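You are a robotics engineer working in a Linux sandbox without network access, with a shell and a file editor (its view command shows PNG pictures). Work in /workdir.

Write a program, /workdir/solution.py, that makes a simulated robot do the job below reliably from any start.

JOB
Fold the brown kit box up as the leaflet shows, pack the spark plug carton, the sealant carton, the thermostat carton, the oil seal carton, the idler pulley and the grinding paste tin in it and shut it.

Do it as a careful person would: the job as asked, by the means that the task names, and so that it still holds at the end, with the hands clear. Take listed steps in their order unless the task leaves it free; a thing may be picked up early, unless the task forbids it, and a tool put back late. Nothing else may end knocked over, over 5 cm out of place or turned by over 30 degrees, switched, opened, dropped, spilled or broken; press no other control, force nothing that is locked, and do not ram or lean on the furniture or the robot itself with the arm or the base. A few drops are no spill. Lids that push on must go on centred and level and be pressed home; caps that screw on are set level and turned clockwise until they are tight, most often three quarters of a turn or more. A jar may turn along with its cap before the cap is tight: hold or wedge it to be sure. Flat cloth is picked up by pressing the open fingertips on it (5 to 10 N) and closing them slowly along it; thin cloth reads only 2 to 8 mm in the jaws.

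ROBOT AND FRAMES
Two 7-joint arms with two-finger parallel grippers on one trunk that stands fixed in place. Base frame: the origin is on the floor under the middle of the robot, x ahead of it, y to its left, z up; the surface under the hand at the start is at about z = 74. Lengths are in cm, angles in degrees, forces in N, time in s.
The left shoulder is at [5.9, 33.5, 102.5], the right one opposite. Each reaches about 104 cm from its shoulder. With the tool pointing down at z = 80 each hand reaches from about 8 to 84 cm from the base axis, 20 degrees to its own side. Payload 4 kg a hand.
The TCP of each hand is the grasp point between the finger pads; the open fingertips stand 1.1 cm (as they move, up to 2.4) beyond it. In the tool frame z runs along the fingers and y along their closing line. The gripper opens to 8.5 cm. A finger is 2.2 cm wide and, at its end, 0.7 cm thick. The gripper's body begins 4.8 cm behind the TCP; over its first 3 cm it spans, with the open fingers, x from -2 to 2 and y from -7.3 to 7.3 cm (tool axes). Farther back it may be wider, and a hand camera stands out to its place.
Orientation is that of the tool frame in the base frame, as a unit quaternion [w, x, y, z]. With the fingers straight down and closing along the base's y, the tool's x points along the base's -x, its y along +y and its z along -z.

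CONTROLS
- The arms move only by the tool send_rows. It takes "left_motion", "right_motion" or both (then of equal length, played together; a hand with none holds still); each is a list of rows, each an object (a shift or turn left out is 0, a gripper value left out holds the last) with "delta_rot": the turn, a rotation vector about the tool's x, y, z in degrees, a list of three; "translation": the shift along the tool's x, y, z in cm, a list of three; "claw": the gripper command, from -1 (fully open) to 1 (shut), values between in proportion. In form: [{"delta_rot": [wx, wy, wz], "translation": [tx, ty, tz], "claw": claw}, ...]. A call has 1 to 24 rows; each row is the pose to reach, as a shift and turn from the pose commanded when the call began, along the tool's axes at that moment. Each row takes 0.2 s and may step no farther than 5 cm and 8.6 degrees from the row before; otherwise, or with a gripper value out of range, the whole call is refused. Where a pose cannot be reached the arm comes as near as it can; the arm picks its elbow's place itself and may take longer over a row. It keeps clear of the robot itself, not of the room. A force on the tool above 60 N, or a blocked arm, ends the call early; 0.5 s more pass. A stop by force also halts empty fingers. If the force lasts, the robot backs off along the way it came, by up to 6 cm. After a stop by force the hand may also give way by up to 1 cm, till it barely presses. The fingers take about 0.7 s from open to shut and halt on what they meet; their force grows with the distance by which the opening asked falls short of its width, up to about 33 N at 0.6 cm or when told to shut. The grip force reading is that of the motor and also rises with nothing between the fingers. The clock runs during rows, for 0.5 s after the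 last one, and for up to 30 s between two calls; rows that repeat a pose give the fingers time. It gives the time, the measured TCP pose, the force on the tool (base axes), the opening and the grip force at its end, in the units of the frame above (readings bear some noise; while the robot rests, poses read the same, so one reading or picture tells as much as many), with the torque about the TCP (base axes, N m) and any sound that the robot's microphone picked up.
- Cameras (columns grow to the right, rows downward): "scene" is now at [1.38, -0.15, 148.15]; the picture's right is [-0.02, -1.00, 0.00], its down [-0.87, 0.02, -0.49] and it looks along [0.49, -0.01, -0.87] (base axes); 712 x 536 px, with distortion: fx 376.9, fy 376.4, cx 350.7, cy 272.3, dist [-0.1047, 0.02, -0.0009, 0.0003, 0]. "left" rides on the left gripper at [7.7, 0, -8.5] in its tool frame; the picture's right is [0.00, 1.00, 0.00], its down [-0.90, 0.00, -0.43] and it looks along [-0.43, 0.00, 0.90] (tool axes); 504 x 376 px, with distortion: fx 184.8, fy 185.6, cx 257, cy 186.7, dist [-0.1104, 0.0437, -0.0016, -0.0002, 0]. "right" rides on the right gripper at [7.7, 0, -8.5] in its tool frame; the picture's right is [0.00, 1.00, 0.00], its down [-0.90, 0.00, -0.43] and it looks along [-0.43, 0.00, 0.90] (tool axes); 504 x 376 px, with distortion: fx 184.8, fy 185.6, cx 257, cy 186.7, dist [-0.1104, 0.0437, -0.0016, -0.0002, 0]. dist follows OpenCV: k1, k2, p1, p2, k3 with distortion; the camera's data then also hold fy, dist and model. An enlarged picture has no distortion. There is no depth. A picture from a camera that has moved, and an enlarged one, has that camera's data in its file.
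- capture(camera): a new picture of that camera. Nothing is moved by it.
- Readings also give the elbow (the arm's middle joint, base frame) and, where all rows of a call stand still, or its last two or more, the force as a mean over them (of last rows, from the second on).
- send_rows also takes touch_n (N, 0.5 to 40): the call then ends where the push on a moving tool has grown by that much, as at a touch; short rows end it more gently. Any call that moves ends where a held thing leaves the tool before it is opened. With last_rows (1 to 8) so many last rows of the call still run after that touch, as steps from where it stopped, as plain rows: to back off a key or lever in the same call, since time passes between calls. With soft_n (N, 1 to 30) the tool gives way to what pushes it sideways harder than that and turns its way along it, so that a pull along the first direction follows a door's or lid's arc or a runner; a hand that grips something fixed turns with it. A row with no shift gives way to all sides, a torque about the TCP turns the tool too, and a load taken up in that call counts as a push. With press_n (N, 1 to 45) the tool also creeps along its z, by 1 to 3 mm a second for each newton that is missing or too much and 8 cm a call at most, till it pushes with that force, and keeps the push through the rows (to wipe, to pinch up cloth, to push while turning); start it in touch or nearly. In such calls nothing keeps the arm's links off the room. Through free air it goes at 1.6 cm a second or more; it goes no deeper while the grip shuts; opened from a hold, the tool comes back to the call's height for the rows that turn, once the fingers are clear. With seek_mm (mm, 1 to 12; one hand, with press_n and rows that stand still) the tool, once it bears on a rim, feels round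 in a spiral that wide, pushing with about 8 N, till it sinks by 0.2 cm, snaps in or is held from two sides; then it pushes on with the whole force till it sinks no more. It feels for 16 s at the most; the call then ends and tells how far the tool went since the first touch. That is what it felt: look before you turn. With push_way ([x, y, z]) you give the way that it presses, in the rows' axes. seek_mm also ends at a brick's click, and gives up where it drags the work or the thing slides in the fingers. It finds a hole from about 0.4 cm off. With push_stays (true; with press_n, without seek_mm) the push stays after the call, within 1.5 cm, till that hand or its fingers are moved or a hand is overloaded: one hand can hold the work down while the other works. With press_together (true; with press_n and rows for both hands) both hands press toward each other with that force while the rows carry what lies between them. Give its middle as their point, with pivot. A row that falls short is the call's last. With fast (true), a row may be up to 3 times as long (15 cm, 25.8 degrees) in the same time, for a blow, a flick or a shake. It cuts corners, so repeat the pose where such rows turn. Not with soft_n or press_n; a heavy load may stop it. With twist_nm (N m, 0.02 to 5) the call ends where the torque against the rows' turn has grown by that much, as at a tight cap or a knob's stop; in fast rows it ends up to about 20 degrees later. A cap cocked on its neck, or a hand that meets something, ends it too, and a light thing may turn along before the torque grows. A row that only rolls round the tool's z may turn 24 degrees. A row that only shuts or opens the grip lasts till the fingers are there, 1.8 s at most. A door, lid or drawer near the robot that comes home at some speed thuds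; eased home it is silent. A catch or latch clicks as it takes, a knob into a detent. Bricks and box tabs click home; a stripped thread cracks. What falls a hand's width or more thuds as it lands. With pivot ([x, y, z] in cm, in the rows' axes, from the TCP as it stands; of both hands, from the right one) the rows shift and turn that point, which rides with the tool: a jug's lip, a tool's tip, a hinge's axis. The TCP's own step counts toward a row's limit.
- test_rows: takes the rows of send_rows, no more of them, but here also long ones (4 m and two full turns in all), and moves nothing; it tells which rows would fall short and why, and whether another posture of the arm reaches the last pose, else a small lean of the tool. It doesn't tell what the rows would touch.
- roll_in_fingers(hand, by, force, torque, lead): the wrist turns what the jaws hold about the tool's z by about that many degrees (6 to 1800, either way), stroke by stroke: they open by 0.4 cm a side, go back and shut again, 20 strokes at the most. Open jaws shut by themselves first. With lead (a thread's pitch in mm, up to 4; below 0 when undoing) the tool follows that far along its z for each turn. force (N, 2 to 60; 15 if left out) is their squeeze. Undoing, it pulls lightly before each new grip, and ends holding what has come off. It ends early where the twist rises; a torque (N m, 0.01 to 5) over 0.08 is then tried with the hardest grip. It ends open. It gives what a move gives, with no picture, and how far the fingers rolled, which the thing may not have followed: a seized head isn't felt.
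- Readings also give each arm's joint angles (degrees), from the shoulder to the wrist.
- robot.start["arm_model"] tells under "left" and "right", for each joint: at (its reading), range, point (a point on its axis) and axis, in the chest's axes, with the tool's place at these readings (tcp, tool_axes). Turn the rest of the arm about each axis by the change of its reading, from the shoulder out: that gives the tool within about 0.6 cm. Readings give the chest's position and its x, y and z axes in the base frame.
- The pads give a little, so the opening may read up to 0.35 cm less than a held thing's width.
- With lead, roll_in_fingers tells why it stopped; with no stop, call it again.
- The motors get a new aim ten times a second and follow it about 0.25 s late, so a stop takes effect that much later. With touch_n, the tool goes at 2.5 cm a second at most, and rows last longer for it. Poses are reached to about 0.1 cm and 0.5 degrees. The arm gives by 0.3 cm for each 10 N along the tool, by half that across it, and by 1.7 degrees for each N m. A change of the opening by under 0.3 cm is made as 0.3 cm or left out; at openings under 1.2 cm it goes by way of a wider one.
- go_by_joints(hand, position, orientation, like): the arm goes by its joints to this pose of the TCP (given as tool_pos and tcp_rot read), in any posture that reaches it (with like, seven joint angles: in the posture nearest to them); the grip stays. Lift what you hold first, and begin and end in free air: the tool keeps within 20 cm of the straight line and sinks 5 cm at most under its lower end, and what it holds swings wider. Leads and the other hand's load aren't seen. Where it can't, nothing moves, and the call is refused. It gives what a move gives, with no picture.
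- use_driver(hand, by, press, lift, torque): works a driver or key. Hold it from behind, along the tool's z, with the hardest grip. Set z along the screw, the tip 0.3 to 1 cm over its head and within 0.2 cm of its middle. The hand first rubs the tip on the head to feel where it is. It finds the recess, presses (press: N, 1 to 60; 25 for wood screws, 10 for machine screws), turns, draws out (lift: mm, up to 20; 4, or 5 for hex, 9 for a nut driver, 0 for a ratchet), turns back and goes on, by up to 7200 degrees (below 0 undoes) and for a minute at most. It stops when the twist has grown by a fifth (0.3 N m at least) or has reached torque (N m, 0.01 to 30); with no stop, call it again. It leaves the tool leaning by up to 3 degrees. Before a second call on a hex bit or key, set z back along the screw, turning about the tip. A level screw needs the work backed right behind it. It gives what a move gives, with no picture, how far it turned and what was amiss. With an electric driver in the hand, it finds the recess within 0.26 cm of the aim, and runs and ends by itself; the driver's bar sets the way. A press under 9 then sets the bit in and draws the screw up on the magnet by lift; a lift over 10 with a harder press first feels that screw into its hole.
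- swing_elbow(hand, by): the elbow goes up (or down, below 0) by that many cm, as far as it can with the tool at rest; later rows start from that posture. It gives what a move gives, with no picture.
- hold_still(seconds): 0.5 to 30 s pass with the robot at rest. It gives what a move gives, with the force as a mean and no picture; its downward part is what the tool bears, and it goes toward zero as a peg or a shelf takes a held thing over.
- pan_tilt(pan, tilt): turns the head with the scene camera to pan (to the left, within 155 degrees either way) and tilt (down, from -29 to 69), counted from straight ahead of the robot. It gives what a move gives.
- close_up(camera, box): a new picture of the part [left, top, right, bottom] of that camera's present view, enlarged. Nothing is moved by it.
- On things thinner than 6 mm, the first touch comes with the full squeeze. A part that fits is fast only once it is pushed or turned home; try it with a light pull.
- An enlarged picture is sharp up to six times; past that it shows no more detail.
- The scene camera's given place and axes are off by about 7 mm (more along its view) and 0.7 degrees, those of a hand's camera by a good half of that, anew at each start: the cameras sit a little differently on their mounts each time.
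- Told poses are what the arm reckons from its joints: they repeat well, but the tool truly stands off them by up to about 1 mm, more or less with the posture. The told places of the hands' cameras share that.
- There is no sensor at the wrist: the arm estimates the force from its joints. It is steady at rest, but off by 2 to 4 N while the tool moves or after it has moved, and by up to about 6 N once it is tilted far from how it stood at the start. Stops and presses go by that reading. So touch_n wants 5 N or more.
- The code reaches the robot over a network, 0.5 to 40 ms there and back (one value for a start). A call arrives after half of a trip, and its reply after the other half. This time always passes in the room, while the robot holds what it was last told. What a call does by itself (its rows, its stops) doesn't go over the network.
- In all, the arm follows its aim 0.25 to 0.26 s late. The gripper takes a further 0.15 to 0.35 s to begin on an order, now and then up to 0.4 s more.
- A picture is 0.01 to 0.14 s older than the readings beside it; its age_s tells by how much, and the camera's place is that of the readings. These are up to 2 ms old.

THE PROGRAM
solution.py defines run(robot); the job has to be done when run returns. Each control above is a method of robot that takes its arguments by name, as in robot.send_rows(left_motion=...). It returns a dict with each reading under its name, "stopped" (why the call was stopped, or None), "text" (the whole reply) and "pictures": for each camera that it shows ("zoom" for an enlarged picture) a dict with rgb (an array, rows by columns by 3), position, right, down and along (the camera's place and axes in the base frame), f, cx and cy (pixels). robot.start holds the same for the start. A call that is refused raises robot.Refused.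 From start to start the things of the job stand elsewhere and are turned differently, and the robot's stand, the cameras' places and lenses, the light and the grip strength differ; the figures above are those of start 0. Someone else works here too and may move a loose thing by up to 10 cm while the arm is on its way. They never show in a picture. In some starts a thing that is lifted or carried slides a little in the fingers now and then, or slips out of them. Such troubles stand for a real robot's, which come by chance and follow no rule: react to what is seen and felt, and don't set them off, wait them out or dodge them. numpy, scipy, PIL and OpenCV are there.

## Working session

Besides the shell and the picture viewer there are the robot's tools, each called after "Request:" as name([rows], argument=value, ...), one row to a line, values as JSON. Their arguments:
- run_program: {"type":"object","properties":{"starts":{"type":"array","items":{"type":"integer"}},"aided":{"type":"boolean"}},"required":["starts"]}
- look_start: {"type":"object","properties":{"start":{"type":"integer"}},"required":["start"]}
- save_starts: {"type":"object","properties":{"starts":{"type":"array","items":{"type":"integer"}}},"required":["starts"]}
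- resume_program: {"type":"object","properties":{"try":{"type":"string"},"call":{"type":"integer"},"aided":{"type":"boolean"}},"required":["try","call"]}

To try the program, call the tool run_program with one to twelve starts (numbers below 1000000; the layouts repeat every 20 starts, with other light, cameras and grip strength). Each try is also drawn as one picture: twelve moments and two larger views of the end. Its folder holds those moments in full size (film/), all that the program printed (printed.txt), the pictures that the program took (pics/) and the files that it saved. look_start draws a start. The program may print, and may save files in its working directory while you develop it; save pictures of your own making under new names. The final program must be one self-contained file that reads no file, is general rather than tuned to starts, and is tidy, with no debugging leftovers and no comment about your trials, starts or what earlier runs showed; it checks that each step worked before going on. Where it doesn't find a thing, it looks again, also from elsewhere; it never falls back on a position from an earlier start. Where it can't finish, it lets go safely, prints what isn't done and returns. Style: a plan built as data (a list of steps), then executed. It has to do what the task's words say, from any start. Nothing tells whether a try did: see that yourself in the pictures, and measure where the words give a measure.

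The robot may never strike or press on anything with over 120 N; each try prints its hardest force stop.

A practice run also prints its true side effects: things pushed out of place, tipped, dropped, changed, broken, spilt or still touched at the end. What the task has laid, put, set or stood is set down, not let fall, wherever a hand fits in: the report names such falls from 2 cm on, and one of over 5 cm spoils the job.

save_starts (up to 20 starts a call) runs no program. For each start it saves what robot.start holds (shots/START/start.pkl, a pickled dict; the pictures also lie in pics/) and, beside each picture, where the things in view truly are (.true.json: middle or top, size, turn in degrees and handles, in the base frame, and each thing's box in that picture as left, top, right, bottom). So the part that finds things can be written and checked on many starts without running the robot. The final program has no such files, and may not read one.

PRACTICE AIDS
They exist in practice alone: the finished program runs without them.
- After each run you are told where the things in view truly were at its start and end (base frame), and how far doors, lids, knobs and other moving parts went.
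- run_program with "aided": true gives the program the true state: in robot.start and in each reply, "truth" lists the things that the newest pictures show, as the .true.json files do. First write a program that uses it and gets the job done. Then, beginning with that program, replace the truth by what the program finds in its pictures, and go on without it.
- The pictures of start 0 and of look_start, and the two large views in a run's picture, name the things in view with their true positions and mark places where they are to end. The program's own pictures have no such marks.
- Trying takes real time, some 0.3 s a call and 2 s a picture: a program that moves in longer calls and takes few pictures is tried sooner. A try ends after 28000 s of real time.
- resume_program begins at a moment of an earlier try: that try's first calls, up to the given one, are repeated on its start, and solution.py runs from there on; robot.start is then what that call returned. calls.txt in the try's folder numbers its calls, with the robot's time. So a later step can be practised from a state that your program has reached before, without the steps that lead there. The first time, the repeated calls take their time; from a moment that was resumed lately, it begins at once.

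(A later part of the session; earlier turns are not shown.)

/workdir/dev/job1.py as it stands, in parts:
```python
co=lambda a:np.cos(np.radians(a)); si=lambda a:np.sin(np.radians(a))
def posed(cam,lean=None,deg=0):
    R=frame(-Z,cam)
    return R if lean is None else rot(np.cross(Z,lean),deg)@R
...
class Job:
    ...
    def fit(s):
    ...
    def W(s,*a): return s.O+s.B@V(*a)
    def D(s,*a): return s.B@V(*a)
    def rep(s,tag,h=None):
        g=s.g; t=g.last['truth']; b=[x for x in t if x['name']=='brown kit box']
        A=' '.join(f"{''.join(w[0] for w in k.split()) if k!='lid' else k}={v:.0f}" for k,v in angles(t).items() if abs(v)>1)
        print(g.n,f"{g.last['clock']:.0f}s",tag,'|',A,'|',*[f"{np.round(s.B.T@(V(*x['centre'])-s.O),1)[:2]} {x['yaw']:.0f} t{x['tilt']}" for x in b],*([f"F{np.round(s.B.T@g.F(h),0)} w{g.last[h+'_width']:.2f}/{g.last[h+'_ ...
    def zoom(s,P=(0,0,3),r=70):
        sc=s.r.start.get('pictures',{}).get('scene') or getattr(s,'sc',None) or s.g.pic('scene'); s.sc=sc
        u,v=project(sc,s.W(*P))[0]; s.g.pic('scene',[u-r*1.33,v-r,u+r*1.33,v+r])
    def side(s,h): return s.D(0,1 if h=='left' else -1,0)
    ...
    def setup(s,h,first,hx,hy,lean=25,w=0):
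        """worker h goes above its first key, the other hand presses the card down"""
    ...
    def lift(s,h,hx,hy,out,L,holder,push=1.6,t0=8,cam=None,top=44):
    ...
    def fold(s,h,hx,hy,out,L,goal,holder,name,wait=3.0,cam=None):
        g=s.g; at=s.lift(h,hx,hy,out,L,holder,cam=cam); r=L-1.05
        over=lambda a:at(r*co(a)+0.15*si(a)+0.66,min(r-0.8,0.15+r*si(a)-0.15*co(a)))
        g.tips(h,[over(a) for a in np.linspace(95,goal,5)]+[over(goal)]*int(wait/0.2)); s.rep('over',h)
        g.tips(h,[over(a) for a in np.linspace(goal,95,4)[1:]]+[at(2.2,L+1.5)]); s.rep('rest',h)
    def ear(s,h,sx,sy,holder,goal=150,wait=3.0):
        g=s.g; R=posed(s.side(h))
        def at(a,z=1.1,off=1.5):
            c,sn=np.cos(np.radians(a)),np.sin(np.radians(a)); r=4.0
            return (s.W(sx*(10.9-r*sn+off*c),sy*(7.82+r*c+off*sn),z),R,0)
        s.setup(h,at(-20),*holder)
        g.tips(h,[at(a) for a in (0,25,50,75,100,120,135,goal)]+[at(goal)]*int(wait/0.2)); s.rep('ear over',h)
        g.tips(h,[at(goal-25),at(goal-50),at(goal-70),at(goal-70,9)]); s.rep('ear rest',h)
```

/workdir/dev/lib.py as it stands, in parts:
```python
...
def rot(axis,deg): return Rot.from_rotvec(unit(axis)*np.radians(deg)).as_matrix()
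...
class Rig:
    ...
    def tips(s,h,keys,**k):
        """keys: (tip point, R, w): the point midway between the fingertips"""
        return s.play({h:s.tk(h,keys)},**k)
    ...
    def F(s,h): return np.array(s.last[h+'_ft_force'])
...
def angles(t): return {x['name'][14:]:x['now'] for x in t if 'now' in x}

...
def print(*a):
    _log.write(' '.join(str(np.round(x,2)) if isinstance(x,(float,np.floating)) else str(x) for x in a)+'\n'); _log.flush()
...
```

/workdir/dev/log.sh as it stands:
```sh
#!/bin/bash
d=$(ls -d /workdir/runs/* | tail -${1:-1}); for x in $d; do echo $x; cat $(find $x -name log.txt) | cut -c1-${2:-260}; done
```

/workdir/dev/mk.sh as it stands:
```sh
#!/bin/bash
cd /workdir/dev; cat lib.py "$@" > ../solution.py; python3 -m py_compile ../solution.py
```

```bash
cd /workdir/dev; python3 - <<'E'
s=open('job1.py').read()
s+='''    def st(s,y,z,w,lam):
        R=posed(s.D(-1,0,0))
        return (s.W(0,y+w/2*co(lam),z+w/2*si(lam)),rot(s.D(1,0,0),lam)@R,w)
    def front(s,h='right'):
        g=s.g; R=posed(s.D(-1,0,0)); at=s.lift(h,0,-13.8,(0,-1),5.35,(0,3.5),cam=s.D(-1,0,0),top=50)
        def gr(a,lam,w,d=3.0,y=0): return (s.W(0,y-8.15-5.97*co(a)+d*si(lam),0.2+5.97*si(a)+d*co(lam)),rot(s.D(-1,0,0),lam)@R,w)
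        g.tips(h,[at(0.5,3.6),at(-1.5,3.4),at(-3,2.6),at(-3,2.6),at(-3,2.6),at(-1,3.6),at(1.5,6.5),gr(0,0,6,7,-1),gr(0,0,6,7,-1),gr(0,0,6,3,-1)]); s.rep('stand',h)
        g.tips(h,[gr(0,0,0)]*5+[gr(a,a*0.2,0) for a in(6,14,24,36,48,60,72,84,84,84,84,84)]); s.rep('up',h)
        g.tips(h,[gr(84,17,4)]*3+[gr(70,14,4,5),gr(60,10,4,7.5),(s.W(0,-18.5,12),R,4),s.st(-19,6,4.2,50),s.st(-17,3,4.2,50)]); s.rep('back',h)
    def roll(s,h='right',y=-8.45):
        g=s.g
        g.tips(h,[s.st(*k) for k in((-12,3.5,4.6,50),(-10,4,4.6,50),(y,4,4.6,50))]); s.rep('seat',h)
        g.tips(h,[s.st(*k) for k in((y,3.7,4.6,43),(y,3.4,4.3,37),(y,3.2,3.9,30),(y,3.1,3.5,23),(y,3.0,3.1,16),(y,2.9,2.6,8),(y,2.8,2,0),(y,2.6,1.4,0),(-8.3,2.5,0.7,0),(-8.3,2.5,0.7,0),(-8.3,2.5,0.7,0))]); s.rep('rolled',h); print(g.last['text'][:200]); s.zoom((0,-8,4))
        g.tips(h,[s.st(-9.3,2.5,3,0)]*4+[s.st(-9.3,9,3,0),(s.W(0,-22,14),posed(s.D(-1,0,0)),3)]); s.rep('off',h); s.zoom((0,-8,4))
'''
open('job1.py','w').write(s)
E
cat > e10.py <<'E'
def run(robot):
    j=Job(robot); g=j.g; h='right'
    for sx in(-1,1):
        j.fold(h,sx*10.65,0,(sx,0),5.35,154,(-5*sx,1),'',wait=5); j.fit()
    j.ear('right',1,-1,(0,4),wait=2); j.ear('right',-1,-1,(0,4),wait=2); j.fit()
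    j.front(); j.fit(); j.roll()
E
./mk.sh job1.py e10.py; python3 fake.py 8 2>&1| grep -i -e gap -e error
```

```text
  GAP 2.2 row 4 of 30
  GAP 2.2 row 4 of 30
```

Request:
resume_program(try="020_start8", call=2, aided=true)

```text
start 8: the program ran to its end; ended at 105 s after 30 calls; force stops 1, the hardest at 63 N; side effects: kit box is still touched; kit box inner is still touched; picture: runs/036_start8/film.png
truly, at the start (base frame, cm): brown kit box middle [57.3, -7.8, 74.1], turned -12.0 degrees; spark plug carton middle [50.3, 32.0, 75.2], turned -80.0 degrees; brown kit box inside top [57.3, -7.6, 74.3], turned -12.0 degrees; sealant carton middle [82.1, 26.1, 75.1], turned 116.0 degrees; thermostat carton middle [42.3, -30.4, 75.4], turned -28.0 degrees; oil seal carton middle [47.0, -42.9, 74.9], turned 136.0 degrees; idler pulley middle [72.9, -37.5, 75.2], turned 147.0 degrees; grinding paste tin middle [60.2, 37.0, 75.2], turned -136.0 degrees; brown kit box inner wall middle [53.8, -24.1, 74.1], turned to -0.0 degrees (shut 90.0, open 0.0); brown kit box wall top middle [54.4, -21.3, 74.1], turned to -0.0 degrees (shut 90.0, open 0.0); brown kit box front wall middle [55.0, -18.4, 74.1], turned to -0.0 degrees (shut 90.0, open 0.0); brown kit box right front ear middle [68.1, -21.1, 74.1], turned to -0.0 degrees (shut 90.0, open 0.0); brown kit box left lid wing middle [49.8, 15.8, 74.1], turned to 0.0 degrees (shut 90.0, open 0.0); brown kit box left front ear middle [42.0, -15.5, 74.1], turned to -0.0 degrees (shut 90.0, open 0.0); brown kit box lid middle [61.7, 12.9, 74.1], turned to 0.0 degrees (shut 90.0, open 0.0); brown kit box lid flap middle [63.8, 22.5, 74.1], turned to 0.0 degrees (shut 90.0, open 0.0)
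truly, at the end (base frame, cm): brown kit box middle [61.1, -3.6, 74.1], turned -1.0 degrees; spark plug carton middle [50.0, 33.5, 75.2], turned -70.0 degrees; brown kit box inside top [61.1, -3.4, 74.3], turned -1.0 degrees; sealant carton middle [82.1, 26.1, 75.1], turned 116.0 degrees; thermostat carton middle [42.3, -30.4, 75.4], turned -28.0 degrees; oil seal carton middle [47.0, -42.9, 74.9], turned 136.0 degrees; idler pulley middle [72.9, -37.5, 75.2], turned 147.0 degrees; grinding paste tin middle [60.2, 37.0, 75.2], turned -136.0 degrees; brown kit box inner wall middle [61.0, -8.3, 80.5], turned to 57.7 degrees (shut 90.0, open 0.0); brown kit box wall top middle [61.0, -11.0, 79.7], turned to 15.0 degrees (shut 90.0, open 0.0); brown kit box front wall middle [61.0, -11.4, 76.8], turned to 96.5 degrees (shut 90.0, open 0.0); brown kit box back wall middle [61.3, 7.2, 74.2], turned to -0.0 degrees (shut 90.0, open 0.0); brown kit box right front ear middle [69.9, -10.3, 77.5], turned to 115.4 degrees (shut 90.0, open 0.0); brown kit box left front ear middle [52.0, -9.9, 77.5], turned to 117.8 degrees (shut 90.0, open 0.0); brown kit box right side middle [72.6, -3.8, 76.7], turned to 72.9 degrees (shut 90.0, open 0.0); brown kit box left side middle [49.6, -3.4, 76.7], turned to 71.4 degrees (shut 90.0, open 0.0)
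truly, parts that move: brown kit box inner wall turns from 90 (shut) to 0 (open) degrees: -0 at the start, -0 to 57.7 on the way, 57.7 at the end; brown kit box wall top turns from 90 (shut) to 0 (open) degrees: -0 at the start, -0 to 24.5 on the way, 15 at the end; brown kit box front wall turns from 90 (shut) to 0 (open) degrees: -0 at the start, -0.1 to 96.8 on the way, 96.5 at the end; brown kit box right front ear turns from 90 (shut) to 0 (open) degrees: -0 at the start, -11.5 to 115.8 on the way, 115.4 at the end; brown kit box left lid wing turns from 90 (shut) to 0 (open) degrees: 0 at the start, 0 to 0 on the way, 0 at the end; brown kit box left front ear turns from 90 (shut) to 0 (open) degrees: -0 at the start, -10.7 to 118 on the way, 117.8 at the end; brown kit box lid turns from 90 (shut) to 0 (open) degrees: 0 at the start, 0 to 0 on the way, 0 at the end; brown kit box lid flap turns from 90 (shut) to 0 (open) degrees: 0 at the start, 0 to 0 on the way, 0 at the end
```

```bash
cd /workdir; dev/log.sh; python3 dev/show.py c2 w600
```

```text
/workdir/runs/036_start8
2 28s up | ls=45 | [ 0.7 -0. ] -12 t0 F[-10.  -1.   1.] w0.00/26 tip[-14.1  -0.1   3.8]
3 31s arc | ls=68 | [ 0.8 -0. ] -12 t0 F[-7. -1.  2.] w0.00/27 tip[-13.2  -0.1   3.3]
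  GAP 2.2 row 4 of 30
5 38s over | ls=140 lbe=-11 lfe=-11 | [ 0.8 -0. ] -12 t0 F[-7. -1.  6.] w0.00/26 tip[-7.7 -0.1  2.4]
6 39s rest | ls=81 | [ 0.8 -0. ] -12 t0 F[-0.  0. -0.] w0.00/27 tip[-12.9  -0.1   6.9]
8 47s up | rs=51 ls=81 | [-0.4 -0.1] -12 t0 F[ 7. -4.  3.] w0.00/27 tip[14.2 -0.4  4.2]
9 50s arc | rs=77 ls=81 | [-0.3 -0.2] -13 t0 F[ 5.  3. -1.] w0.00/26 tip[12.9 -0.1  3.3]
  GAP 2.2 row 4 of 30
11 58s over | rs=140 ls=81 rbe=-11 rfe=-12 | [-0.3 -0.2] -13 t0 F[ 6. -0.  7.] w0.00/27 tip[ 7.8 -0.2  2.8]
12 60s rest | ls=81 rs=81 | [-0.3 -0.2] -13 t0 F[-1. -1. -0.] w0.00/27 tip[12.9 -0.1  6.9]
14 67s ear over | rfe=94 wt=1 rs=94 ls=81 | [0.8 1.3] -7 t0 F[  5. -18.   0.] w0.00/23 tip[ 8.4 -6.7  1.2]
15 68s ear rest | rfe=94 rs=94 ls=81 wt=1 | [0.9 1.2] -7 t0 F[-1. -1. -0.] w0.00/26 tip[  7.3 -10.1   9.1]
17 75s ear over | lfe=3 ls=111 rs=81 | [2.3 3.6] -3 t0 F[-3. -1.  1.] w0.00/27 tip[-7.7 -5.2  1.1]
18 78s ear rest | lfe=6 ls=81 rs=81 rfe=54 | [2.5 3.1] -1 t0 F[-0. -0. -1.] w0.00/27 tip[ -7.2 -10.    9. ]
20 87s up | iw=34 wt=24 rs=81 rfe=54 ls=80 | [-0.2  0.1] -1 t0 F[ -2. -11.   8.] w0.00/26 tip[  0.1 -17.2   4.5]
21 90s arc | iw=51 wt=24 fw=1 rfe=54 rs=81 ls=79 | [-0.2  0.2] -1 t0 F[-0. -6.  2.] w0.00/26 tip[  0.2 -16.5   3.5]
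22 92s stand | iw=38 wt=9 rs=81 rfe=54 ls=69 lfe=6 | [0.1 2. ] -1 t0 F[-1.  0. -0.] w6.02/0 tip[  0.1 -15.1   3.3]
23 96s up | iw=35 wt=11 fw=63 rs=65 rfe=76 lfe=70 ls=50 | [0.1 1.5] -1 t0 F[-2. -3. -4.] w0.32/27 tip[-0.  -8.1  9.2]
24 100s back | iw=38 wt=9 fw=27 rs=65 ls=61 rfe=54 lfe=44 | [0.1 1.5] -1 t0 F[-3. -1.  2.] w4.29/0 tip[ -0.  -15.7   4.6]
25 101s seat | wt=14 iw=56 fw=83 rfe=95 lfe=97 rs=65 ls=61 | [0. 0.] -1 t0 F[-0. -6.  2.] w4.67/2 tip[ 0.1 -7.2  5.9]
  GAP 2.2 row 6 of 11
  stopped 26 stopped in row 7 (right hand): the held thing left the tool; the commanded pose is now the measured one
26 103s rolled | iw=54 wt=15 fw=97 rfe=116 lfe=118 rs=72 ls=70 | [0.1 0.4] -1 t0 F[-2.  0.  8.] w1.98/0 tip[ 0.3 -5.4  6.6]
clock: 103.2
left_tool_pos: [61.39, -1.28, 76.93]
left_tcp_rot: [0.161, 0.695, 0.684, -0.153]
left_ft_force: [-0.5, 0.6, 4.2]
left_wrist_torque: [0.05, 0.21, 0.11]
left_width: 0.0
left_grip_force: 23.
  GAP 2.3 row 2 of 11
  stopped 29 stopped in row 4 (right hand): the force on the tool passed its limit at 63 N (the readings are from after the stop); the commanded pose is now the measured one
29 104s off | iw=58 wt=15 fw=96 rfe=115 lfe=118 rs=73 ls=71 | [0.1 0.5] -1 t0 F[-1. -4.  2.] w3.55/0 tip[ 0.4 -5.9  6.6]
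/workdir/runs/036_start8 2
```

View /workdir/pics/t.png

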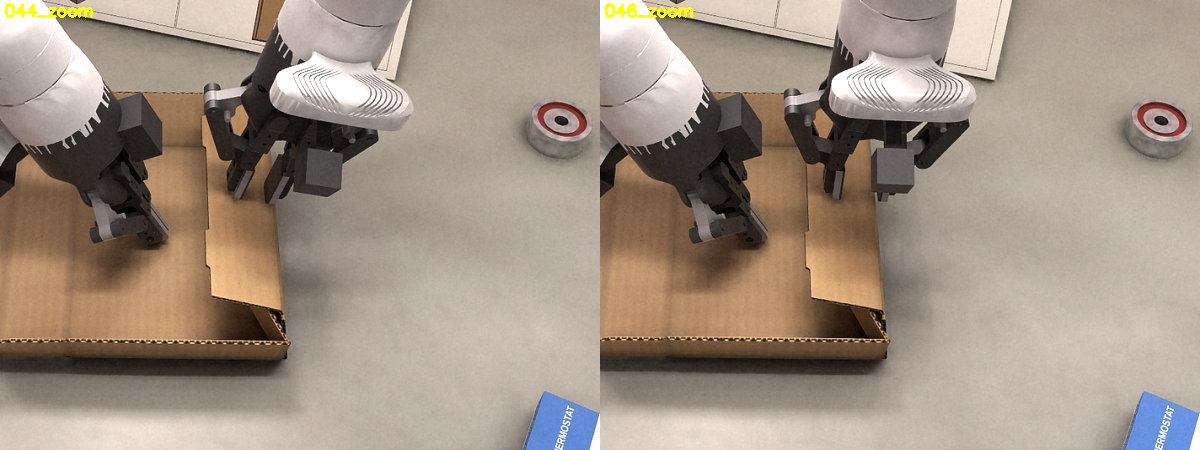

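```bash
cd /workdir/dev; python3 - <<'E'
s=open('job1.py').read()
i=s.index('    def ear('); k=s.index('    def st(')
s=s[:i]+'''    def ear(s,h,sx,sy,holder,wait=3.0):
        g=s.g; R=posed(s.side(h),s.side(h),25)
        at=lambda a,b,z=2.0:(s.W(sx*(11.05+a),sy*(7.82+b),z),R,0)
        s.setup(h,at(2.6,5.6),*holder)
        path=[(1.4,5.6),(-1,5),(-2.65,3.2),(-3.25,1.85),(-3.15,0.7),(-3.75,-0.5),(-3.9,-1.7),(-3.4,-3.1)]
        g.tips(h,[at(*p) for p in path]+[at(*path[-1])]*int(wait/0.2)); s.rep('ear over',h)
        g.tips(h,[at(-4.2,-1.5),at(-4,1),at(-3.8,3),at(-3.8,5,8)]); s.rep('ear rest',h)
'''+s[k:]
i=s.index('    def roll(')
s=s[:i]+'''    def roll(s,h='right'):
        g=s.g
        g.tips(h,[s.st(*k) for k in((-12,3.5,4.6,50),(-10,4,4.6,50))]); s.rep('near',h)
        for k in((-8.8,4,4.6,50),(-8.8,3.6,4.5,42),(-8.8,3.2,4.2,34),(-8.7,3,3.7,25),(-8.6,2.8,3,15),(-8.5,2.6,2.2,5),(-8.4,2.5,1.4,0),(-8.3,2.5,0.7,0)):
            g.tips(h,[s.st(*k)]*2); s.rep(k,h)
            if 'click' in g.last['text']: print(g.last['text'][-400:])
            if abs(g.F(h)[2])>30: break
        s.zoom((0,-8,4))
        g.tips(h,[s.st(-9.3,2.5,3,0)]*4+[s.st(-9.3,9,3,0),(s.W(0,-22,14),posed(s.D(-1,0,0)),3)]); s.rep('off',h); s.zoom((0,-8,4))
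'''
open('job1.py','w').write(s)
E
cat > e10.py <<'E'
def run(robot):
    j=Job(robot); g=j.g; h='right'
    j.ear('right',1,-1,(0,4),wait=2); j.ear('right',-1,-1,(0,4),wait=2); j.fit()
    if angles(g.last['truth'])['left front ear']<70: return
    j.front(); j.fit(); j.roll()
E
./mk.sh job1.py e10.py
```

```text
(no output)
```

Request:
resume_program(try="036_start8", call=14, aided=true)

```text
start 8: the program ran to its end; ended at 110 s after 23 calls; force stops 0; side effects: kit box is still touched; picture: runs/037_start8/film.png
truly, at the start (base frame, cm): brown kit box middle [57.3, -7.8, 74.1], turned -12.0 degrees; spark plug carton middle [50.3, 32.0, 75.2], turned -80.0 degrees; brown kit box inside top [57.3, -7.6, 74.3], turned -12.0 degrees; sealant carton middle [82.1, 26.1, 75.1], turned 116.0 degrees; thermostat carton middle [42.3, -30.4, 75.4], turned -28.0 degrees; oil seal carton middle [47.0, -42.9, 74.9], turned 136.0 degrees; idler pulley middle [72.9, -37.5, 75.2], turned 147.0 degrees; grinding paste tin middle [60.2, 37.0, 75.2], turned -136.0 degrees; brown kit box inner wall middle [53.8, -24.1, 74.1], turned to -0.0 degrees (shut 90.0, open 0.0); brown kit box wall top middle [54.4, -21.3, 74.1], turned to -0.0 degrees (shut 90.0, open 0.0); brown kit box front wall middle [55.0, -18.4, 74.1], turned to -0.0 degrees (shut 90.0, open 0.0); brown kit box right front ear middle [68.1, -21.1, 74.1], turned to -0.0 degrees (shut 90.0, open 0.0); brown kit box left lid wing middle [49.8, 15.8, 74.1], turned to 0.0 degrees (shut 90.0, open 0.0); brown kit box left front ear middle [42.0, -15.5, 74.1], turned to -0.0 degrees (shut 90.0, open 0.0); brown kit box lid middle [61.7, 12.9, 74.1], turned to 0.0 degrees (shut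 90.0, open 0.0); brown kit box lid flap middle [63.8, 22.5, 74.1], turned to 0.0 degrees (shut 90.0, open 0.0)
truly, at the end (base frame, cm): brown kit box middle [58.0, -8.9, 74.1], turned -13.0 degrees; spark plug carton middle [50.3, 32.0, 75.2], turned -80.0 degrees; brown kit box inside top [58.0, -8.7, 74.3], turned -13.0 degrees; sealant carton middle [82.1, 26.1, 75.1], turned 116.0 degrees; thermostat carton middle [42.3, -30.4, 75.4], turned -28.0 degrees; oil seal carton middle [47.0, -42.9, 74.9], turned 136.0 degrees; idler pulley middle [72.9, -37.5, 75.2], turned 147.0 degrees; grinding paste tin middle [60.2, 37.0, 75.2], turned -136.0 degrees; brown kit box inner wall middle [55.6, -19.2, 81.1], turned to 66.0 degrees (shut 90.0, open 0.0); brown kit box back wall middle [60.4, 1.6, 74.1], turned to 0.0 degrees (shut 90.0, open 0.0); brown kit box wall top middle [55.3, -20.3, 78.6], turned to 3.4 degrees (shut 90.0, open 0.0); brown kit box front wall middle [55.8, -18.5, 76.2], turned to 51.3 degrees (shut 90.0, open 0.0); brown kit box right front ear middle [64.1, -18.8, 77.2], turned to 80.5 degrees (shut 90.0, open 0.0); brown kit box left front ear middle [48.1, -15.1, 77.2], turned to 82.0 degrees (shut 90.0, open 0.0); brown kit box right back ear middle [71.2, -0.9, 76.8], turned to -0.4 degrees (shut 90.0, open 0.0); brown kit box left back ear middle [49.6, 4.1, 76.8], turned to -0.4 degrees (shut 90.0, open 0.0)
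truly, parts that move: brown kit box inner wall turns from 90 (shut) to 0 (open) degrees: -0 at the start, -0 to 91.7 on the way, 66 at the end; brown kit box wall top turns from 90 (shut) to 0 (open) degrees: -0 at the start, -0 to 14.7 on the way, 3.4 at the end; brown kit box front wall turns from 90 (shut) to 0 (open) degrees: -0 at the start, -0.1 to 93.1 on the way, 51.3 at the end; brown kit box right front ear turns from 90 (shut) to 0 (open) degrees: -0 at the start, -11.5 to 143.4 on the way, 80.5 at the end; brown kit box left lid wing turns from 90 (shut) to 0 (open) degrees: 0 at the start, 0 to 0 on the way, 0 at the end; brown kit box left front ear turns from 90 (shut) to 0 (open) degrees: -0 at the start, -10.7 to 149.1 on the way, 82 at the end; brown kit box lid turns from 90 (shut) to 0 (open) degrees: 0 at the start, 0 to 0 on the way, 0 at the end; brown kit box lid flap turns from 90 (shut) to 0 (open) degrees: 0 at the start, 0 to 0 on the way, 0 at the end
```

```bash
cd /workdir; dev/log.sh; python3 dev/show.py c2 w600
```

```text
/workdir/runs/037_start8
2 67s ear over | rfe=143 rs=78 ls=81 | [ 0.1 -0.1] -13 t0 F[-2. -1. -2.] w0.00/27 tip[ 7.6 -4.7  2. ]
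3 69s ear rest | rfe=79 rs=78 ls=81 | [ 0.2 -0.1] -13 t0 F[-2. -1.  0.] w0.00/26 tip[  7.2 -12.9   8. ]
5 76s ear over | lfe=149 ls=75 rs=78 | [ 0.2 -0.1] -13 t0 F[ 1. -1.  1.] w0.00/26 tip[-7.7 -4.7  2.1]
6 77s ear rest | lfe=82 rs=78 ls=75 | [ 0.2 -0.1] -13 t0 F[-1. -0.  0.] w0.00/27 tip[ -7.3 -12.9   8. ]
8 85s up | iw=49 wt=13 rs=78 rfe=79 lfe=82 | [ 0.1 -0.1] -13 t0 F[ -1. -12.  10.] w0.00/27 tip[  0.1 -17.1   4.6]
9 88s arc | iw=59 wt=15 fw=7 rfe=78 lfe=82 rs=78 | [0.1 0. ] -13 t0 F[ 1. -3.  0.] w0.00/27 tip[  0.  -16.3   3.3]
10 90s stand | iw=67 wt=4 lfe=82 rfe=78 rs=78 | [ 0.1 -0.1] -13 t0 F[ 0. -0. -1.] w6.02/0 tip[ -0.1 -15.1   3.3]
11 94s up | iw=25 fw=82 lfe=87 rfe=87 rs=76 | [ 0.1 -0.1] -13 t0 F[-0. -5. -2.] w0.29/28 tip[-0.  -8.1  9. ]
12 98s back | iw=58 wt=4 fw=40 rs=76 ls=75 lfe=82 | [ 0.1 -0.1] -13 t0 F[-1. -1.  1.] w4.29/0 tip[ -0.  -15.6   4.6]
13 99s near | wt=5 iw=80 fw=66 lfe=82 rfe=82 rs=75 | [0. 0.] -13 t0 F[-1. -2.  0.] w4.61/0 tip[-0.  -8.6  5.8]
14 100s (-8.8, 4, 4.6, 50) | wt=4 iw=73 fw=79 lfe=86 rfe=86 rs=75 | [0. 0.] -13 t0 F[-2. -5.  2.] w4.64/1 tip[-0.  -7.4  5.8]
  stopped 15 stopped in row 3 (right hand): the held thing left the tool; the commanded pose is now the measured one
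15 102s (-8.8, 3.6, 4.5, 42) | wt=4 iw=87 fw=77 lfe=88 rfe=87 rs=75 | [0.1 0.1] -13 t0 F[-1. -1.  4.] w4.67/5 tip[ 0.1 -7.1  5.3]
16 103s (-8.8, 3.2, 4.2, 34) | wt=4 iw=88 fw=83 lfe=97 rfe=96 rs=76 | [0.1 0.1] -13 t0 F[-2.  0. 16.] w4.61/13 tip[ 0.1 -6.7  5.2]
17 105s (-8.7, 3, 3.7, 25) | wt=2 iw=90 fw=90 lfe=108 rfe=107 rs=78 | [0.1 0.1] -13 t0 F[-1.  5. 21.] w4.29/18 tip[ 0.1 -6.2  5. ]
18 106s (-8.6, 2.8, 3, 15) | wt=3 iw=91 fw=93 lfe=113 rfe=112 rs=81 | [0.1 0.1] -13 t0 F[-5.  6. 28.] w4.06/26 tip[ 0.1 -5.9  5.1]
19 108s (-8.5, 2.6, 2.2, 5) | iw=92 wt=5 fw=93 lfe=114 rfe=113 rs=82 | [0.1 0.1] -13 t0 F[-7.  4. 39.] w3.84/27 tip[ 0.1 -5.9  5.3]
  stopped 22 stopped in row 7 (right hand): the held thing left the tool; the commanded pose is now the measured one
22 110s off | iw=66 wt=3 fw=51 lfe=82 rfe=80 | [ 0.  -0.6] -13 t0 F[-2. -1. -0.] w2.82/0 tip[ 0.  -8.8  9.1]
/workdir/runs/037_start8 2
```

View /workdir/pics/t.png

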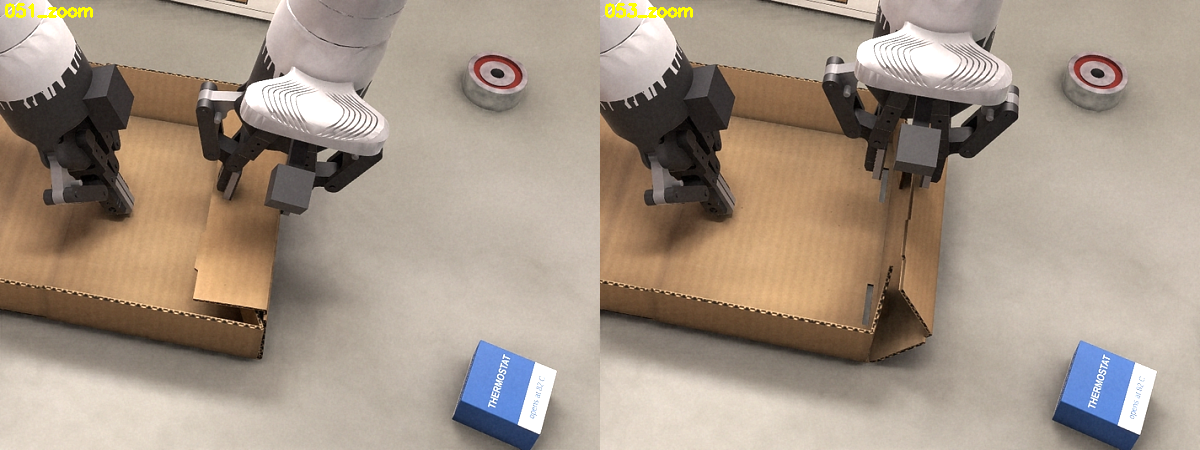

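```bash
cd /workdir/dev; python3 - <<'E'
s=open('job1.py').read()
i=s.index('    def ear('); k=s.index('    def st(')
s=s[:i]+'''    def ear(s,h,sx,sy,holder,wait=3.0):
        g=s.g; R=posed(s.side(h),s.side(h),25)
        at=lambda a,b,w=4.2,z=2.0:(s.W(sx*(11.05+a+w/2),sy*(7.82+b),z),R,w)
        s.setup(h,at(2.6,5.6),*holder)
        path=[(1.4,5.6),(-1,5),(-2.65,3.2),(-3.25,1.85),(-3.25,0.6),(-3.2,-0.6,3.6),(-3,-1.7,3.1),(-2.4,-2.7,2.5),(-2,-3.1,2.0)]
        g.tips(h,[at(*p) for p in path]+[at(*path[-1])]*int(wait/0.2)); s.rep('ear over',h)
        g.tips(h,[at(-3.2,-2.2),at(-3.4,-1.5),at(-3.4,1),at(-3.4,3),at(-3.4,5,4.2,8)]); s.rep('ear rest',h)
'''+s[k:]
i=s.index('    def roll(')
s=s[:i]+'''    def roll(s,h='right'):
        g=s.g
        g.tips(h,[s.st(*k) for k in((-12,3.7,5,58),(-10,4.3,5,58))]); s.rep('near',h)
        for k in((-8.35,4.5,5,58),(-8.35,4,4.8,50),(-8.35,3.6,4.4,42),(-8.35,3.2,3.9,34),(-8.35,3,3.3,25),(-8.35,2.8,2.7,15),(-8.35,2.6,2,5),(-8.35,2.5,1.4,0),(-8.3,2.5,0.7,0)):
            g.tips(h,[s.st(*k)]*2); s.rep(k,h)
            if 'click' in g.last['text']: print(g.last['text'][-400:])
            if abs(g.F(h)[2])>30: break
        s.zoom((0,-8,4))
        g.tips(h,[s.st(-9.3,2.5,3,0)]*4+[s.st(-9.3,9,3,0),(s.W(0,-22,14),posed(s.D(-1,0,0)),3)]); s.rep('off',h); s.zoom((0,-8,4))
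'''
s=s.replace("s.st(-19,6,4.2,50),s.st(-17,3,4.2,50)","s.st(-19,6,5,58),s.st(-17,3.5,5,58)")
open('job1.py','w').write(s)
E
./mk.sh job1.py e10.py
```

```text
(no output)
```

Request:
resume_program(try="036_start8", call=14, aided=true)

```text
start 8: the program ran to its end; ended at 115 s after 26 calls; force stops 0; side effects: kit box is still touched; picture: runs/038_start8/film.png
truly, at the start (base frame, cm): brown kit box middle [57.3, -7.8, 74.1], turned -12.0 degrees; spark plug carton middle [50.3, 32.0, 75.2], turned -80.0 degrees; brown kit box inside top [57.3, -7.6, 74.3], turned -12.0 degrees; sealant carton middle [82.1, 26.1, 75.1], turned 116.0 degrees; thermostat carton middle [42.3, -30.4, 75.4], turned -28.0 degrees; oil seal carton middle [47.0, -42.9, 74.9], turned 136.0 degrees; idler pulley middle [72.9, -37.5, 75.2], turned 147.0 degrees; grinding paste tin middle [60.2, 37.0, 75.2], turned -136.0 degrees; brown kit box inner wall middle [53.8, -24.1, 74.1], turned to -0.0 degrees (shut 90.0, open 0.0); brown kit box wall top middle [54.4, -21.3, 74.1], turned to -0.0 degrees (shut 90.0, open 0.0); brown kit box front wall middle [55.0, -18.4, 74.1], turned to -0.0 degrees (shut 90.0, open 0.0); brown kit box right front ear middle [68.1, -21.1, 74.1], turned to -0.0 degrees (shut 90.0, open 0.0); brown kit box left lid wing middle [49.8, 15.8, 74.1], turned to 0.0 degrees (shut 90.0, open 0.0); brown kit box left front ear middle [42.0, -15.5, 74.1], turned to -0.0 degrees (shut 90.0, open 0.0); brown kit box lid middle [61.7, 12.9, 74.1], turned to 0.0 degrees (shut 90.0, open 0.0); brown kit box lid flap middle [63.8, 22.5, 74.1], turned to 0.0 degrees (shut 90.0, open 0.0)
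truly, at the end (base frame, cm): brown kit box middle [58.1, -8.8, 74.1], turned -13.0 degrees; spark plug carton middle [50.3, 32.0, 75.2], turned -80.0 degrees; brown kit box inside top [58.1, -8.7, 74.3], turned -13.0 degrees; sealant carton middle [82.1, 26.1, 75.1], turned 116.0 degrees; thermostat carton middle [42.3, -30.4, 75.4], turned -28.0 degrees; oil seal carton middle [47.0, -42.9, 74.9], turned 136.0 degrees; idler pulley middle [72.9, -37.5, 75.2], turned 147.0 degrees; grinding paste tin middle [60.2, 37.0, 75.2], turned -136.0 degrees; brown kit box back wall middle [60.6, 1.7, 74.2], turned to 0.0 degrees (shut 90.0, open 0.0); brown kit box right back ear middle [71.3, -0.9, 76.8], turned to -0.4 degrees (shut 90.0, open 0.0); brown kit box left back ear middle [49.8, 4.2, 76.8], turned to -0.3 degrees (shut 90.0, open 0.0); brown kit box right side middle [68.8, -11.3, 76.8], turned to 81.4 degrees (shut 90.0, open 0.0); brown kit box left side middle [47.3, -6.3, 76.8], turned to 81.2 degrees (shut 90.0, open 0.0); brown kit box inner wall middle [55.8, -18.7, 80.9], turned to 66.7 degrees (shut 90.0, open 0.0); brown kit box wall top middle [55.4, -20.2, 78.6], turned to 10.7 degrees (shut 90.0, open 0.0); brown kit box front wall middle [55.8, -18.4, 76.2], turned to 51.2 degrees (shut 90.0, open 0.0)
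truly, parts that move: brown kit box inner wall turns from 90 (shut) to 0 (open) degrees: -0 at the start, -0 to 121 on the way, 66.7 at the end; brown kit box wall top turns from 90 (shut) to 0 (open) degrees: -0 at the start, -0 to 27.7 on the way, 10.7 at the end; brown kit box front wall turns from 90 (shut) to 0 (open) degrees: -0 at the start, -0.1 to 89.7 on the way, 51.2 at the end; brown kit box right front ear turns from 90 (shut) to 0 (open) degrees: -0 at the start, -0.5 to 156.8 on the way, 89.6 at the end; brown kit box left lid wing turns from 90 (shut) to 0 (open) degrees: 0 at the start, 0 to 0 on the way, 0 at the end; brown kit box left front ear turns from 90 (shut) to 0 (open) degrees: -0 at the start, -0.4 to 161 on the way, 89.6 at the end; brown kit box lid turns from 90 (shut) to 0 (open) degrees: 0 at the start, -0.2 to 0 on the way, -0.2 at the end; brown kit box lid flap turns from 90 (shut) to 0 (open) degrees: 0 at the start, 0 to 0 on the way, 0 at the end
```

```bash
cd /workdir; dev/log.sh; python3 dev/show.py c2 w600
```

```text
/workdir/runs/038_start8
2 67s ear over | rfe=157 rs=89 ls=81 | [ 0.1 -0.1] -13 t0 F[-1. -1. -2.] w2.05/0 tip[10.  -4.7  2.1]
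3 69s ear rest | rfe=87 rs=81 ls=81 | [ 0.2 -0.1] -13 t0 F[-2.  1. -1.] w4.19/0 tip[  9.7 -12.8   8. ]
5 76s ear over | lfe=161 ls=83 rs=81 | [ 0.2 -0.2] -13 t0 F[-0. -1.  0.] w1.98/0 tip[-10.1  -4.7   2. ]
6 78s ear rest | lfe=89 rs=81 ls=79 | [ 0.2 -0.2] -13 t0 F[-2. -1. -1.] w4.16/0 tip[ -9.8 -12.9   8. ]
8 86s up | iw=47 wt=14 rs=81 ls=79 | [0.1 0. ] -13 t0 F[ -2. -12.  10.] w0.00/27 tip[  0.1 -17.1   4.6]
9 88s arc | iw=60 wt=15 fw=5 rfe=87 lfe=89 rs=81 ls=79 | [0.1 0. ] -13 t0 F[ 0. -5.  2.] w0.00/27 tip[  0.1 -16.4   3.3]
10 91s stand | iw=67 wt=4 lfe=89 rfe=87 rs=81 ls=79 | [0.1 0. ] -13 t0 F[-1. -1. -1.] w6.02/0 tip[ -0.  -15.1   3.3]
11 95s up | iw=25 fw=82 lfe=89 rfe=88 rs=81 ls=79 | [0.1 0. ] -13 t0 F[ 0. -4. -5.] w0.29/28 tip[-0. -8.  9.]
12 99s back | iw=58 wt=4 fw=40 rs=81 ls=79 | [0.1 0. ] -13 t0 F[-1. -1.  0.] w4.99/0 tip[ -0.  -15.7   5.6]
13 100s near | iw=68 wt=4 fw=66 lfe=89 rfe=87 rs=81 ls=79 | [0. 0.] -13 t0 F[-3. -4.  0.] w5.06/1 tip[-0.  -8.7  6.5]
14 101s (-8.35, 4.5, 5, 58) | wt=4 iw=66 fw=85 lfe=89 rfe=89 rs=81 ls=79 | [0. 0.] -13 t0 F[-2. -5.  2.] w5.06/1 tip[ 0.  -7.2  6.7]
15 102s (-8.35, 4, 4.8, 50) | wt=4 iw=66 fw=86 lfe=89 rfe=89 rs=81 ls=79 | [0. 0.] -13 t0 F[-1. -4.  3.] w4.77/1 tip[ 0.  -6.9  5.9]
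16 103s (-8.35, 3.6, 4.4, 42) | wt=6 iw=82 fw=86 lfe=89 rfe=89 rs=81 ls=79 | [0.1 0. ] -13 t0 F[-1. -3.  3.] w4.42/0 tip[ 0.  -6.8  5.1]
17 105s (-8.35, 3.2, 3.9, 34) | wt=5 iw=97 fw=86 lfe=89 rfe=89 rs=81 ls=80 | [0.1 0. ] -13 t0 F[-2. -5.  5.] w4.06/8 tip[-0.  -6.8  4.6]
  stopped 18 stopped in row 3 (right hand): the held thing left the tool; the commanded pose is now the measured one
18 107s (-8.35, 3, 3.3, 25) | wt=9 iw=111 fw=90 lfe=90 rfe=90 rs=82 ls=82 | [0.1 0. ] -13 t0 F[-2. -2.  2.] w3.23/2 tip[ 0.  -6.8  4. ]
19 108s (-8.35, 2.8, 2.7, 15) | wt=12 iw=114 fw=90 lfe=90 rfe=90 rs=83 ls=83 | [0.1 0. ] -13 t0 F[-3. -1. 12.] w3.01/9 tip[ 0.1 -6.8  3.8]
20 109s (-8.35, 2.6, 2, 5) | wt=18 iw=116 fw=90 lfe=90 rfe=90 rs=84 ls=84 | [0.1 0. ] -13 t0 F[-4.  0. 16.] w2.72/29 tip[ 0.1 -6.9  3.8]
21 111s (-8.35, 2.5, 1.4, 0) | wt=23 iw=119 fw=90 lfe=90 rfe=90 rs=85 ls=85 | [0.1 0. ] -13 t0 F[-4.  3. 18.] w2.40/26 tip[ 0.1 -7.1  3.7]
22 112s (-8.3, 2.5, 0.7, 0) | wt=27 iw=121 fw=90 lfe=90 rfe=90 rs=86 ls=86 | [0.1 0. ] -13 t0 F[-3.  5. 15.] w2.11/24 tip[ 0.1 -7.3  3.5]
25 115s off | rs=81 ls=81 iw=67 wt=11 fw=51 | [ 0.1 -0.5] -13 t0 F[0. 0. 1.] w3.04/0 tip[ -0.1 -22.   13.9]
/workdir/runs/038_start8 2
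```

View /workdir/pics/t.png

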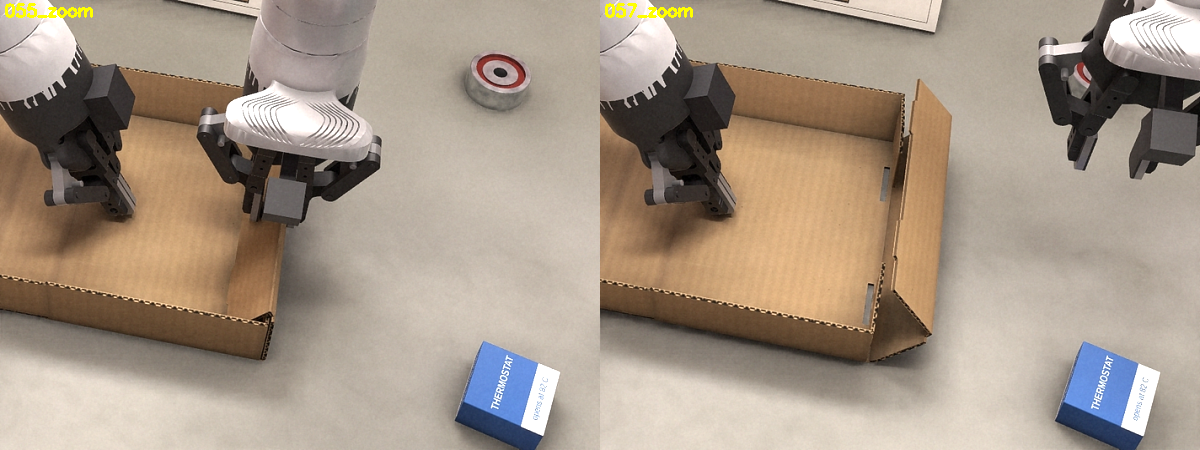

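```bash
cd /workdir/dev; python3 - <<'E'
s=open('job1.py').read()
i=s.index('    def roll(')
s=s[:i]+'''    def span(s,ya,za,yb,zb): return s.st(ya,za,float(np.hypot(yb-ya,zb-za)),np.degrees(np.arctan2(zb-za,yb-ya)))
    def roll(s,h='right'):
        g=s.g; y=-8.3
        g.tips(h,[s.st(*k) for k in((-12,3.7,5,58),(-10,4.3,5,58),(y,4.5,5,58))]+[s.span(y,4.5,-4.4,8.7)]*2); s.rep('near',h)
        P=[(4.3,-4.1,7.7),(3.6,-3.85,6.25),(3.0,-4.15,4.8),(2.5,-4.85,3.5),(2.1,-5.8,2.5),(1.8,-6.55,1.9),(1.5,-7.2,1.5),(1.4,-7.9,1.4),(1.4,-7.9,1.4),(1.4,-7.9,1.4)]
        for ks in(P[:4],P[4:6],P[6:]):
            g.tips(h,[s.span(y,*k) for k in ks]); s.rep(ks[-1],h)
            if 'click' in g.last['text']: print(g.last['text'][-400:])
            if abs(g.F(h)[2])>30: break
        s.zoom((0,-8,4))
        g.tips(h,[s.st(-9.3,1.5,3,0)]*4+[s.st(-9.3,9,3,0),(s.W(0,-22,14),posed(s.D(-1,0,0)),3)]); s.rep('off',h); s.zoom((0,-8,4))
'''
open('job1.py','w').write(s)
E
cat > e12.py <<'E'
def run(robot):
    j=Job(robot); g=j.g; g.w['right']=5; j.roll()
E
./mk.sh job1.py e12.py
```

```text
(no output)
```

Request:
resume_program(try="038_start8", call=26, aided=true)

```text
start 8: the program ran to its end; ended at 106 s after 7 calls; force stops 0; side effects: kit box is still touched; picture: runs/039_start8/film.png
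truly, at the start (base frame, cm): brown kit box middle [57.3, -7.8, 74.1], turned -12.0 degrees; spark plug carton middle [50.3, 32.0, 75.2], turned -80.0 degrees; brown kit box inside top [57.3, -7.6, 74.3], turned -12.0 degrees; sealant carton middle [82.1, 26.1, 75.1], turned 116.0 degrees; thermostat carton middle [42.3, -30.4, 75.4], turned -28.0 degrees; oil seal carton middle [47.0, -42.9, 74.9], turned 136.0 degrees; idler pulley middle [72.9, -37.5, 75.2], turned 147.0 degrees; grinding paste tin middle [60.2, 37.0, 75.2], turned -136.0 degrees; brown kit box inner wall middle [53.8, -24.1, 74.1], turned to -0.0 degrees (shut 90.0, open 0.0); brown kit box wall top middle [54.4, -21.3, 74.1], turned to -0.0 degrees (shut 90.0, open 0.0); brown kit box front wall middle [55.0, -18.4, 74.1], turned to -0.0 degrees (shut 90.0, open 0.0); brown kit box right front ear middle [68.1, -21.1, 74.1], turned to -0.0 degrees (shut 90.0, open 0.0); brown kit box left lid wing middle [49.8, 15.8, 74.1], turned to 0.0 degrees (shut 90.0, open 0.0); brown kit box left front ear middle [42.0, -15.5, 74.1], turned to -0.0 degrees (shut 90.0, open 0.0); brown kit box lid middle [61.7, 12.9, 74.1], turned to 0.0 degrees (shut 90.0, open 0.0); brown kit box lid flap middle [63.8, 22.5, 74.1], turned to 0.0 degrees (shut 90.0, open 0.0)
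truly, at the end (base frame, cm): brown kit box middle [58.2, -8.4, 74.1], turned -13.0 degrees; spark plug carton middle [50.3, 32.0, 75.2], turned -80.0 degrees; brown kit box inside top [58.2, -8.2, 74.3], turned -13.0 degrees; sealant carton middle [82.1, 26.1, 75.1], turned 116.0 degrees; thermostat carton middle [42.3, -30.4, 75.4], turned -28.0 degrees; oil seal carton middle [47.0, -42.9, 74.9], turned 136.0 degrees; idler pulley middle [72.9, -37.5, 75.2], turned 147.0 degrees; grinding paste tin middle [60.2, 37.0, 75.2], turned -136.0 degrees; brown kit box inner wall middle [55.8, -19.0, 81.0], turned to 65.2 degrees (shut 90.0, open 0.0); brown kit box back wall middle [60.6, 2.2, 74.2], turned to 0.3 degrees (shut 90.0, open 0.0); brown kit box wall top middle [55.6, -19.9, 78.4], turned to 3.6 degrees (shut 90.0, open 0.0); brown kit box front wall middle [56.0, -18.0, 76.2], turned to 48.6 degrees (shut 90.0, open 0.0); brown kit box left front ear middle [48.5, -14.2, 77.2], turned to 88.8 degrees (shut 90.0, open 0.0); brown kit box right front ear middle [64.4, -18.0, 77.2], turned to 86.7 degrees (shut 90.0, open 0.0); brown kit box right side middle [69.0, -10.8, 76.8], turned to 81.4 degrees (shut 90.0, open 0.0); brown kit box left side middle [47.4, -5.9, 76.8], turned to 81.2 degrees (shut 90.0, open 0.0)
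truly, parts that move: brown kit box inner wall turns from 90 (shut) to 0 (open) degrees: -0 at the start, -0 to 105.3 on the way, 65.2 at the end; brown kit box wall top turns from 90 (shut) to 0 (open) degrees: -0 at the start, -0 to 14.9 on the way, 3.6 at the end; brown kit box front wall turns from 90 (shut) to 0 (open) degrees: -0 at the start, -0.1 to 90 on the way, 48.6 at the end; brown kit box right front ear turns from 90 (shut) to 0 (open) degrees: -0 at the start, -0.5 to 156.8 on the way, 86.7 at the end; brown kit box left lid wing turns from 90 (shut) to 0 (open) degrees: 0 at the start, 0 to 0 on the way, 0 at the end; brown kit box left front ear turns from 90 (shut) to 0 (open) degrees: -0 at the start, -0.4 to 161 on the way, 88.8 at the end; brown kit box lid turns from 90 (shut) to 0 (open) degrees: 0 at the start, -0.2 to 0 on the way, -0.2 at the end; brown kit box lid flap turns from 90 (shut) to 0 (open) degrees: 0 at the start, 0 to 0 on the way, 0 at the end
```

```bash
cd /workdir; dev/log.sh; python3 dev/show.py c2 w600
```

```text
/workdir/runs/039_start8
1 101s near | iw=66 wt=4 fw=87 lfe=89 rfe=89 rs=81 ls=79 | [0. 0.] -13 t0 F[-1. -6. -1.] w5.76/2 tip[ 0.  -6.4  6.6]
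2 103s (2.5, -4.85, 3.5) | wt=6 iw=101 fw=90 lfe=90 rfe=90 rs=81 ls=80 | [0.1 0. ] -13 t0 F[-5. -5. 22.] w4.16/20 tip[ 0.1 -6.2  4.4]
3 104s (1.8, -6.55, 1.9) | wt=10 iw=105 fw=90 lfe=90 rfe=90 rs=81 ls=81 | [0.1 0. ] -13 t0 F[-8. -0. 35.] w3.81/29 tip[ 0.1 -6.4  4.4]
  stopped 6 stopped in row 7 (right hand): the held thing left the tool; the commanded pose is now the measured one
6 106s off | iw=65 wt=4 fw=49 lfe=89 rfe=87 rs=81 ls=81 | [ 0.1 -0.1] -13 t0 F[-2. -2.  0.] w3.01/0 tip[ 0.1 -8.9  9.3]
/workdir/runs/039_start8 2
```

View /workdir/pics/t.png

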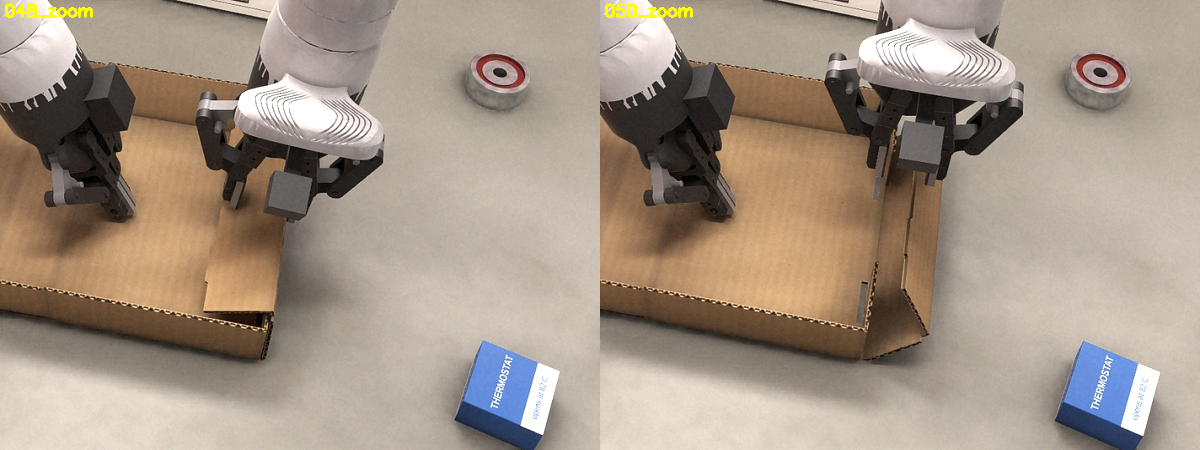

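```bash
cd /workdir/dev; cat > e10.py <<'E'
def run(robot):
    j=Job(robot); g=j.g; h='right'
    for sx in(-1,1):
        at=j.lift(h,sx*10.65,0,(sx,0),5.35,(-6*sx,1)); r=4.3; L=5.35
        over=lambda a:at(r*co(a)+0.15*si(a)+0.66,min(r-0.8,0.15+r*si(a)-0.15*co(a)))
        g.tips(h,[over(a) for a in np.linspace(95,158,6)]); j.rep('158',h)
        for a in((166,174,182) if sx<0 else (174,)):
            g.tips(h,[over(a)]*2); j.rep(a,h)
        g.tips(h,[over(a)]*(5 if sx<0 else 12)); j.rep('held',h)
        g.tips(h,[over(a) for a in (150,130,110,95)]+[at(2.2,L+1.5)]); j.rep('rest',h); j.fit()
E
./mk.sh job1.py e10.py; python3 fake.py 8 2>&1| grep -i -e gap -e error
```

```text
  GAP 2.3 row 5 of 6
  GAP 2.0 row 0 of 2
  GAP 1.9 row 0 of 2
  GAP 1.6 row 0 of 2
  GAP 1.6 row 0 of 5
  GAP 2.3 row 5 of 6
  GAP 1.9 row 0 of 2
  GAP 1.9 row 0 of 12
```

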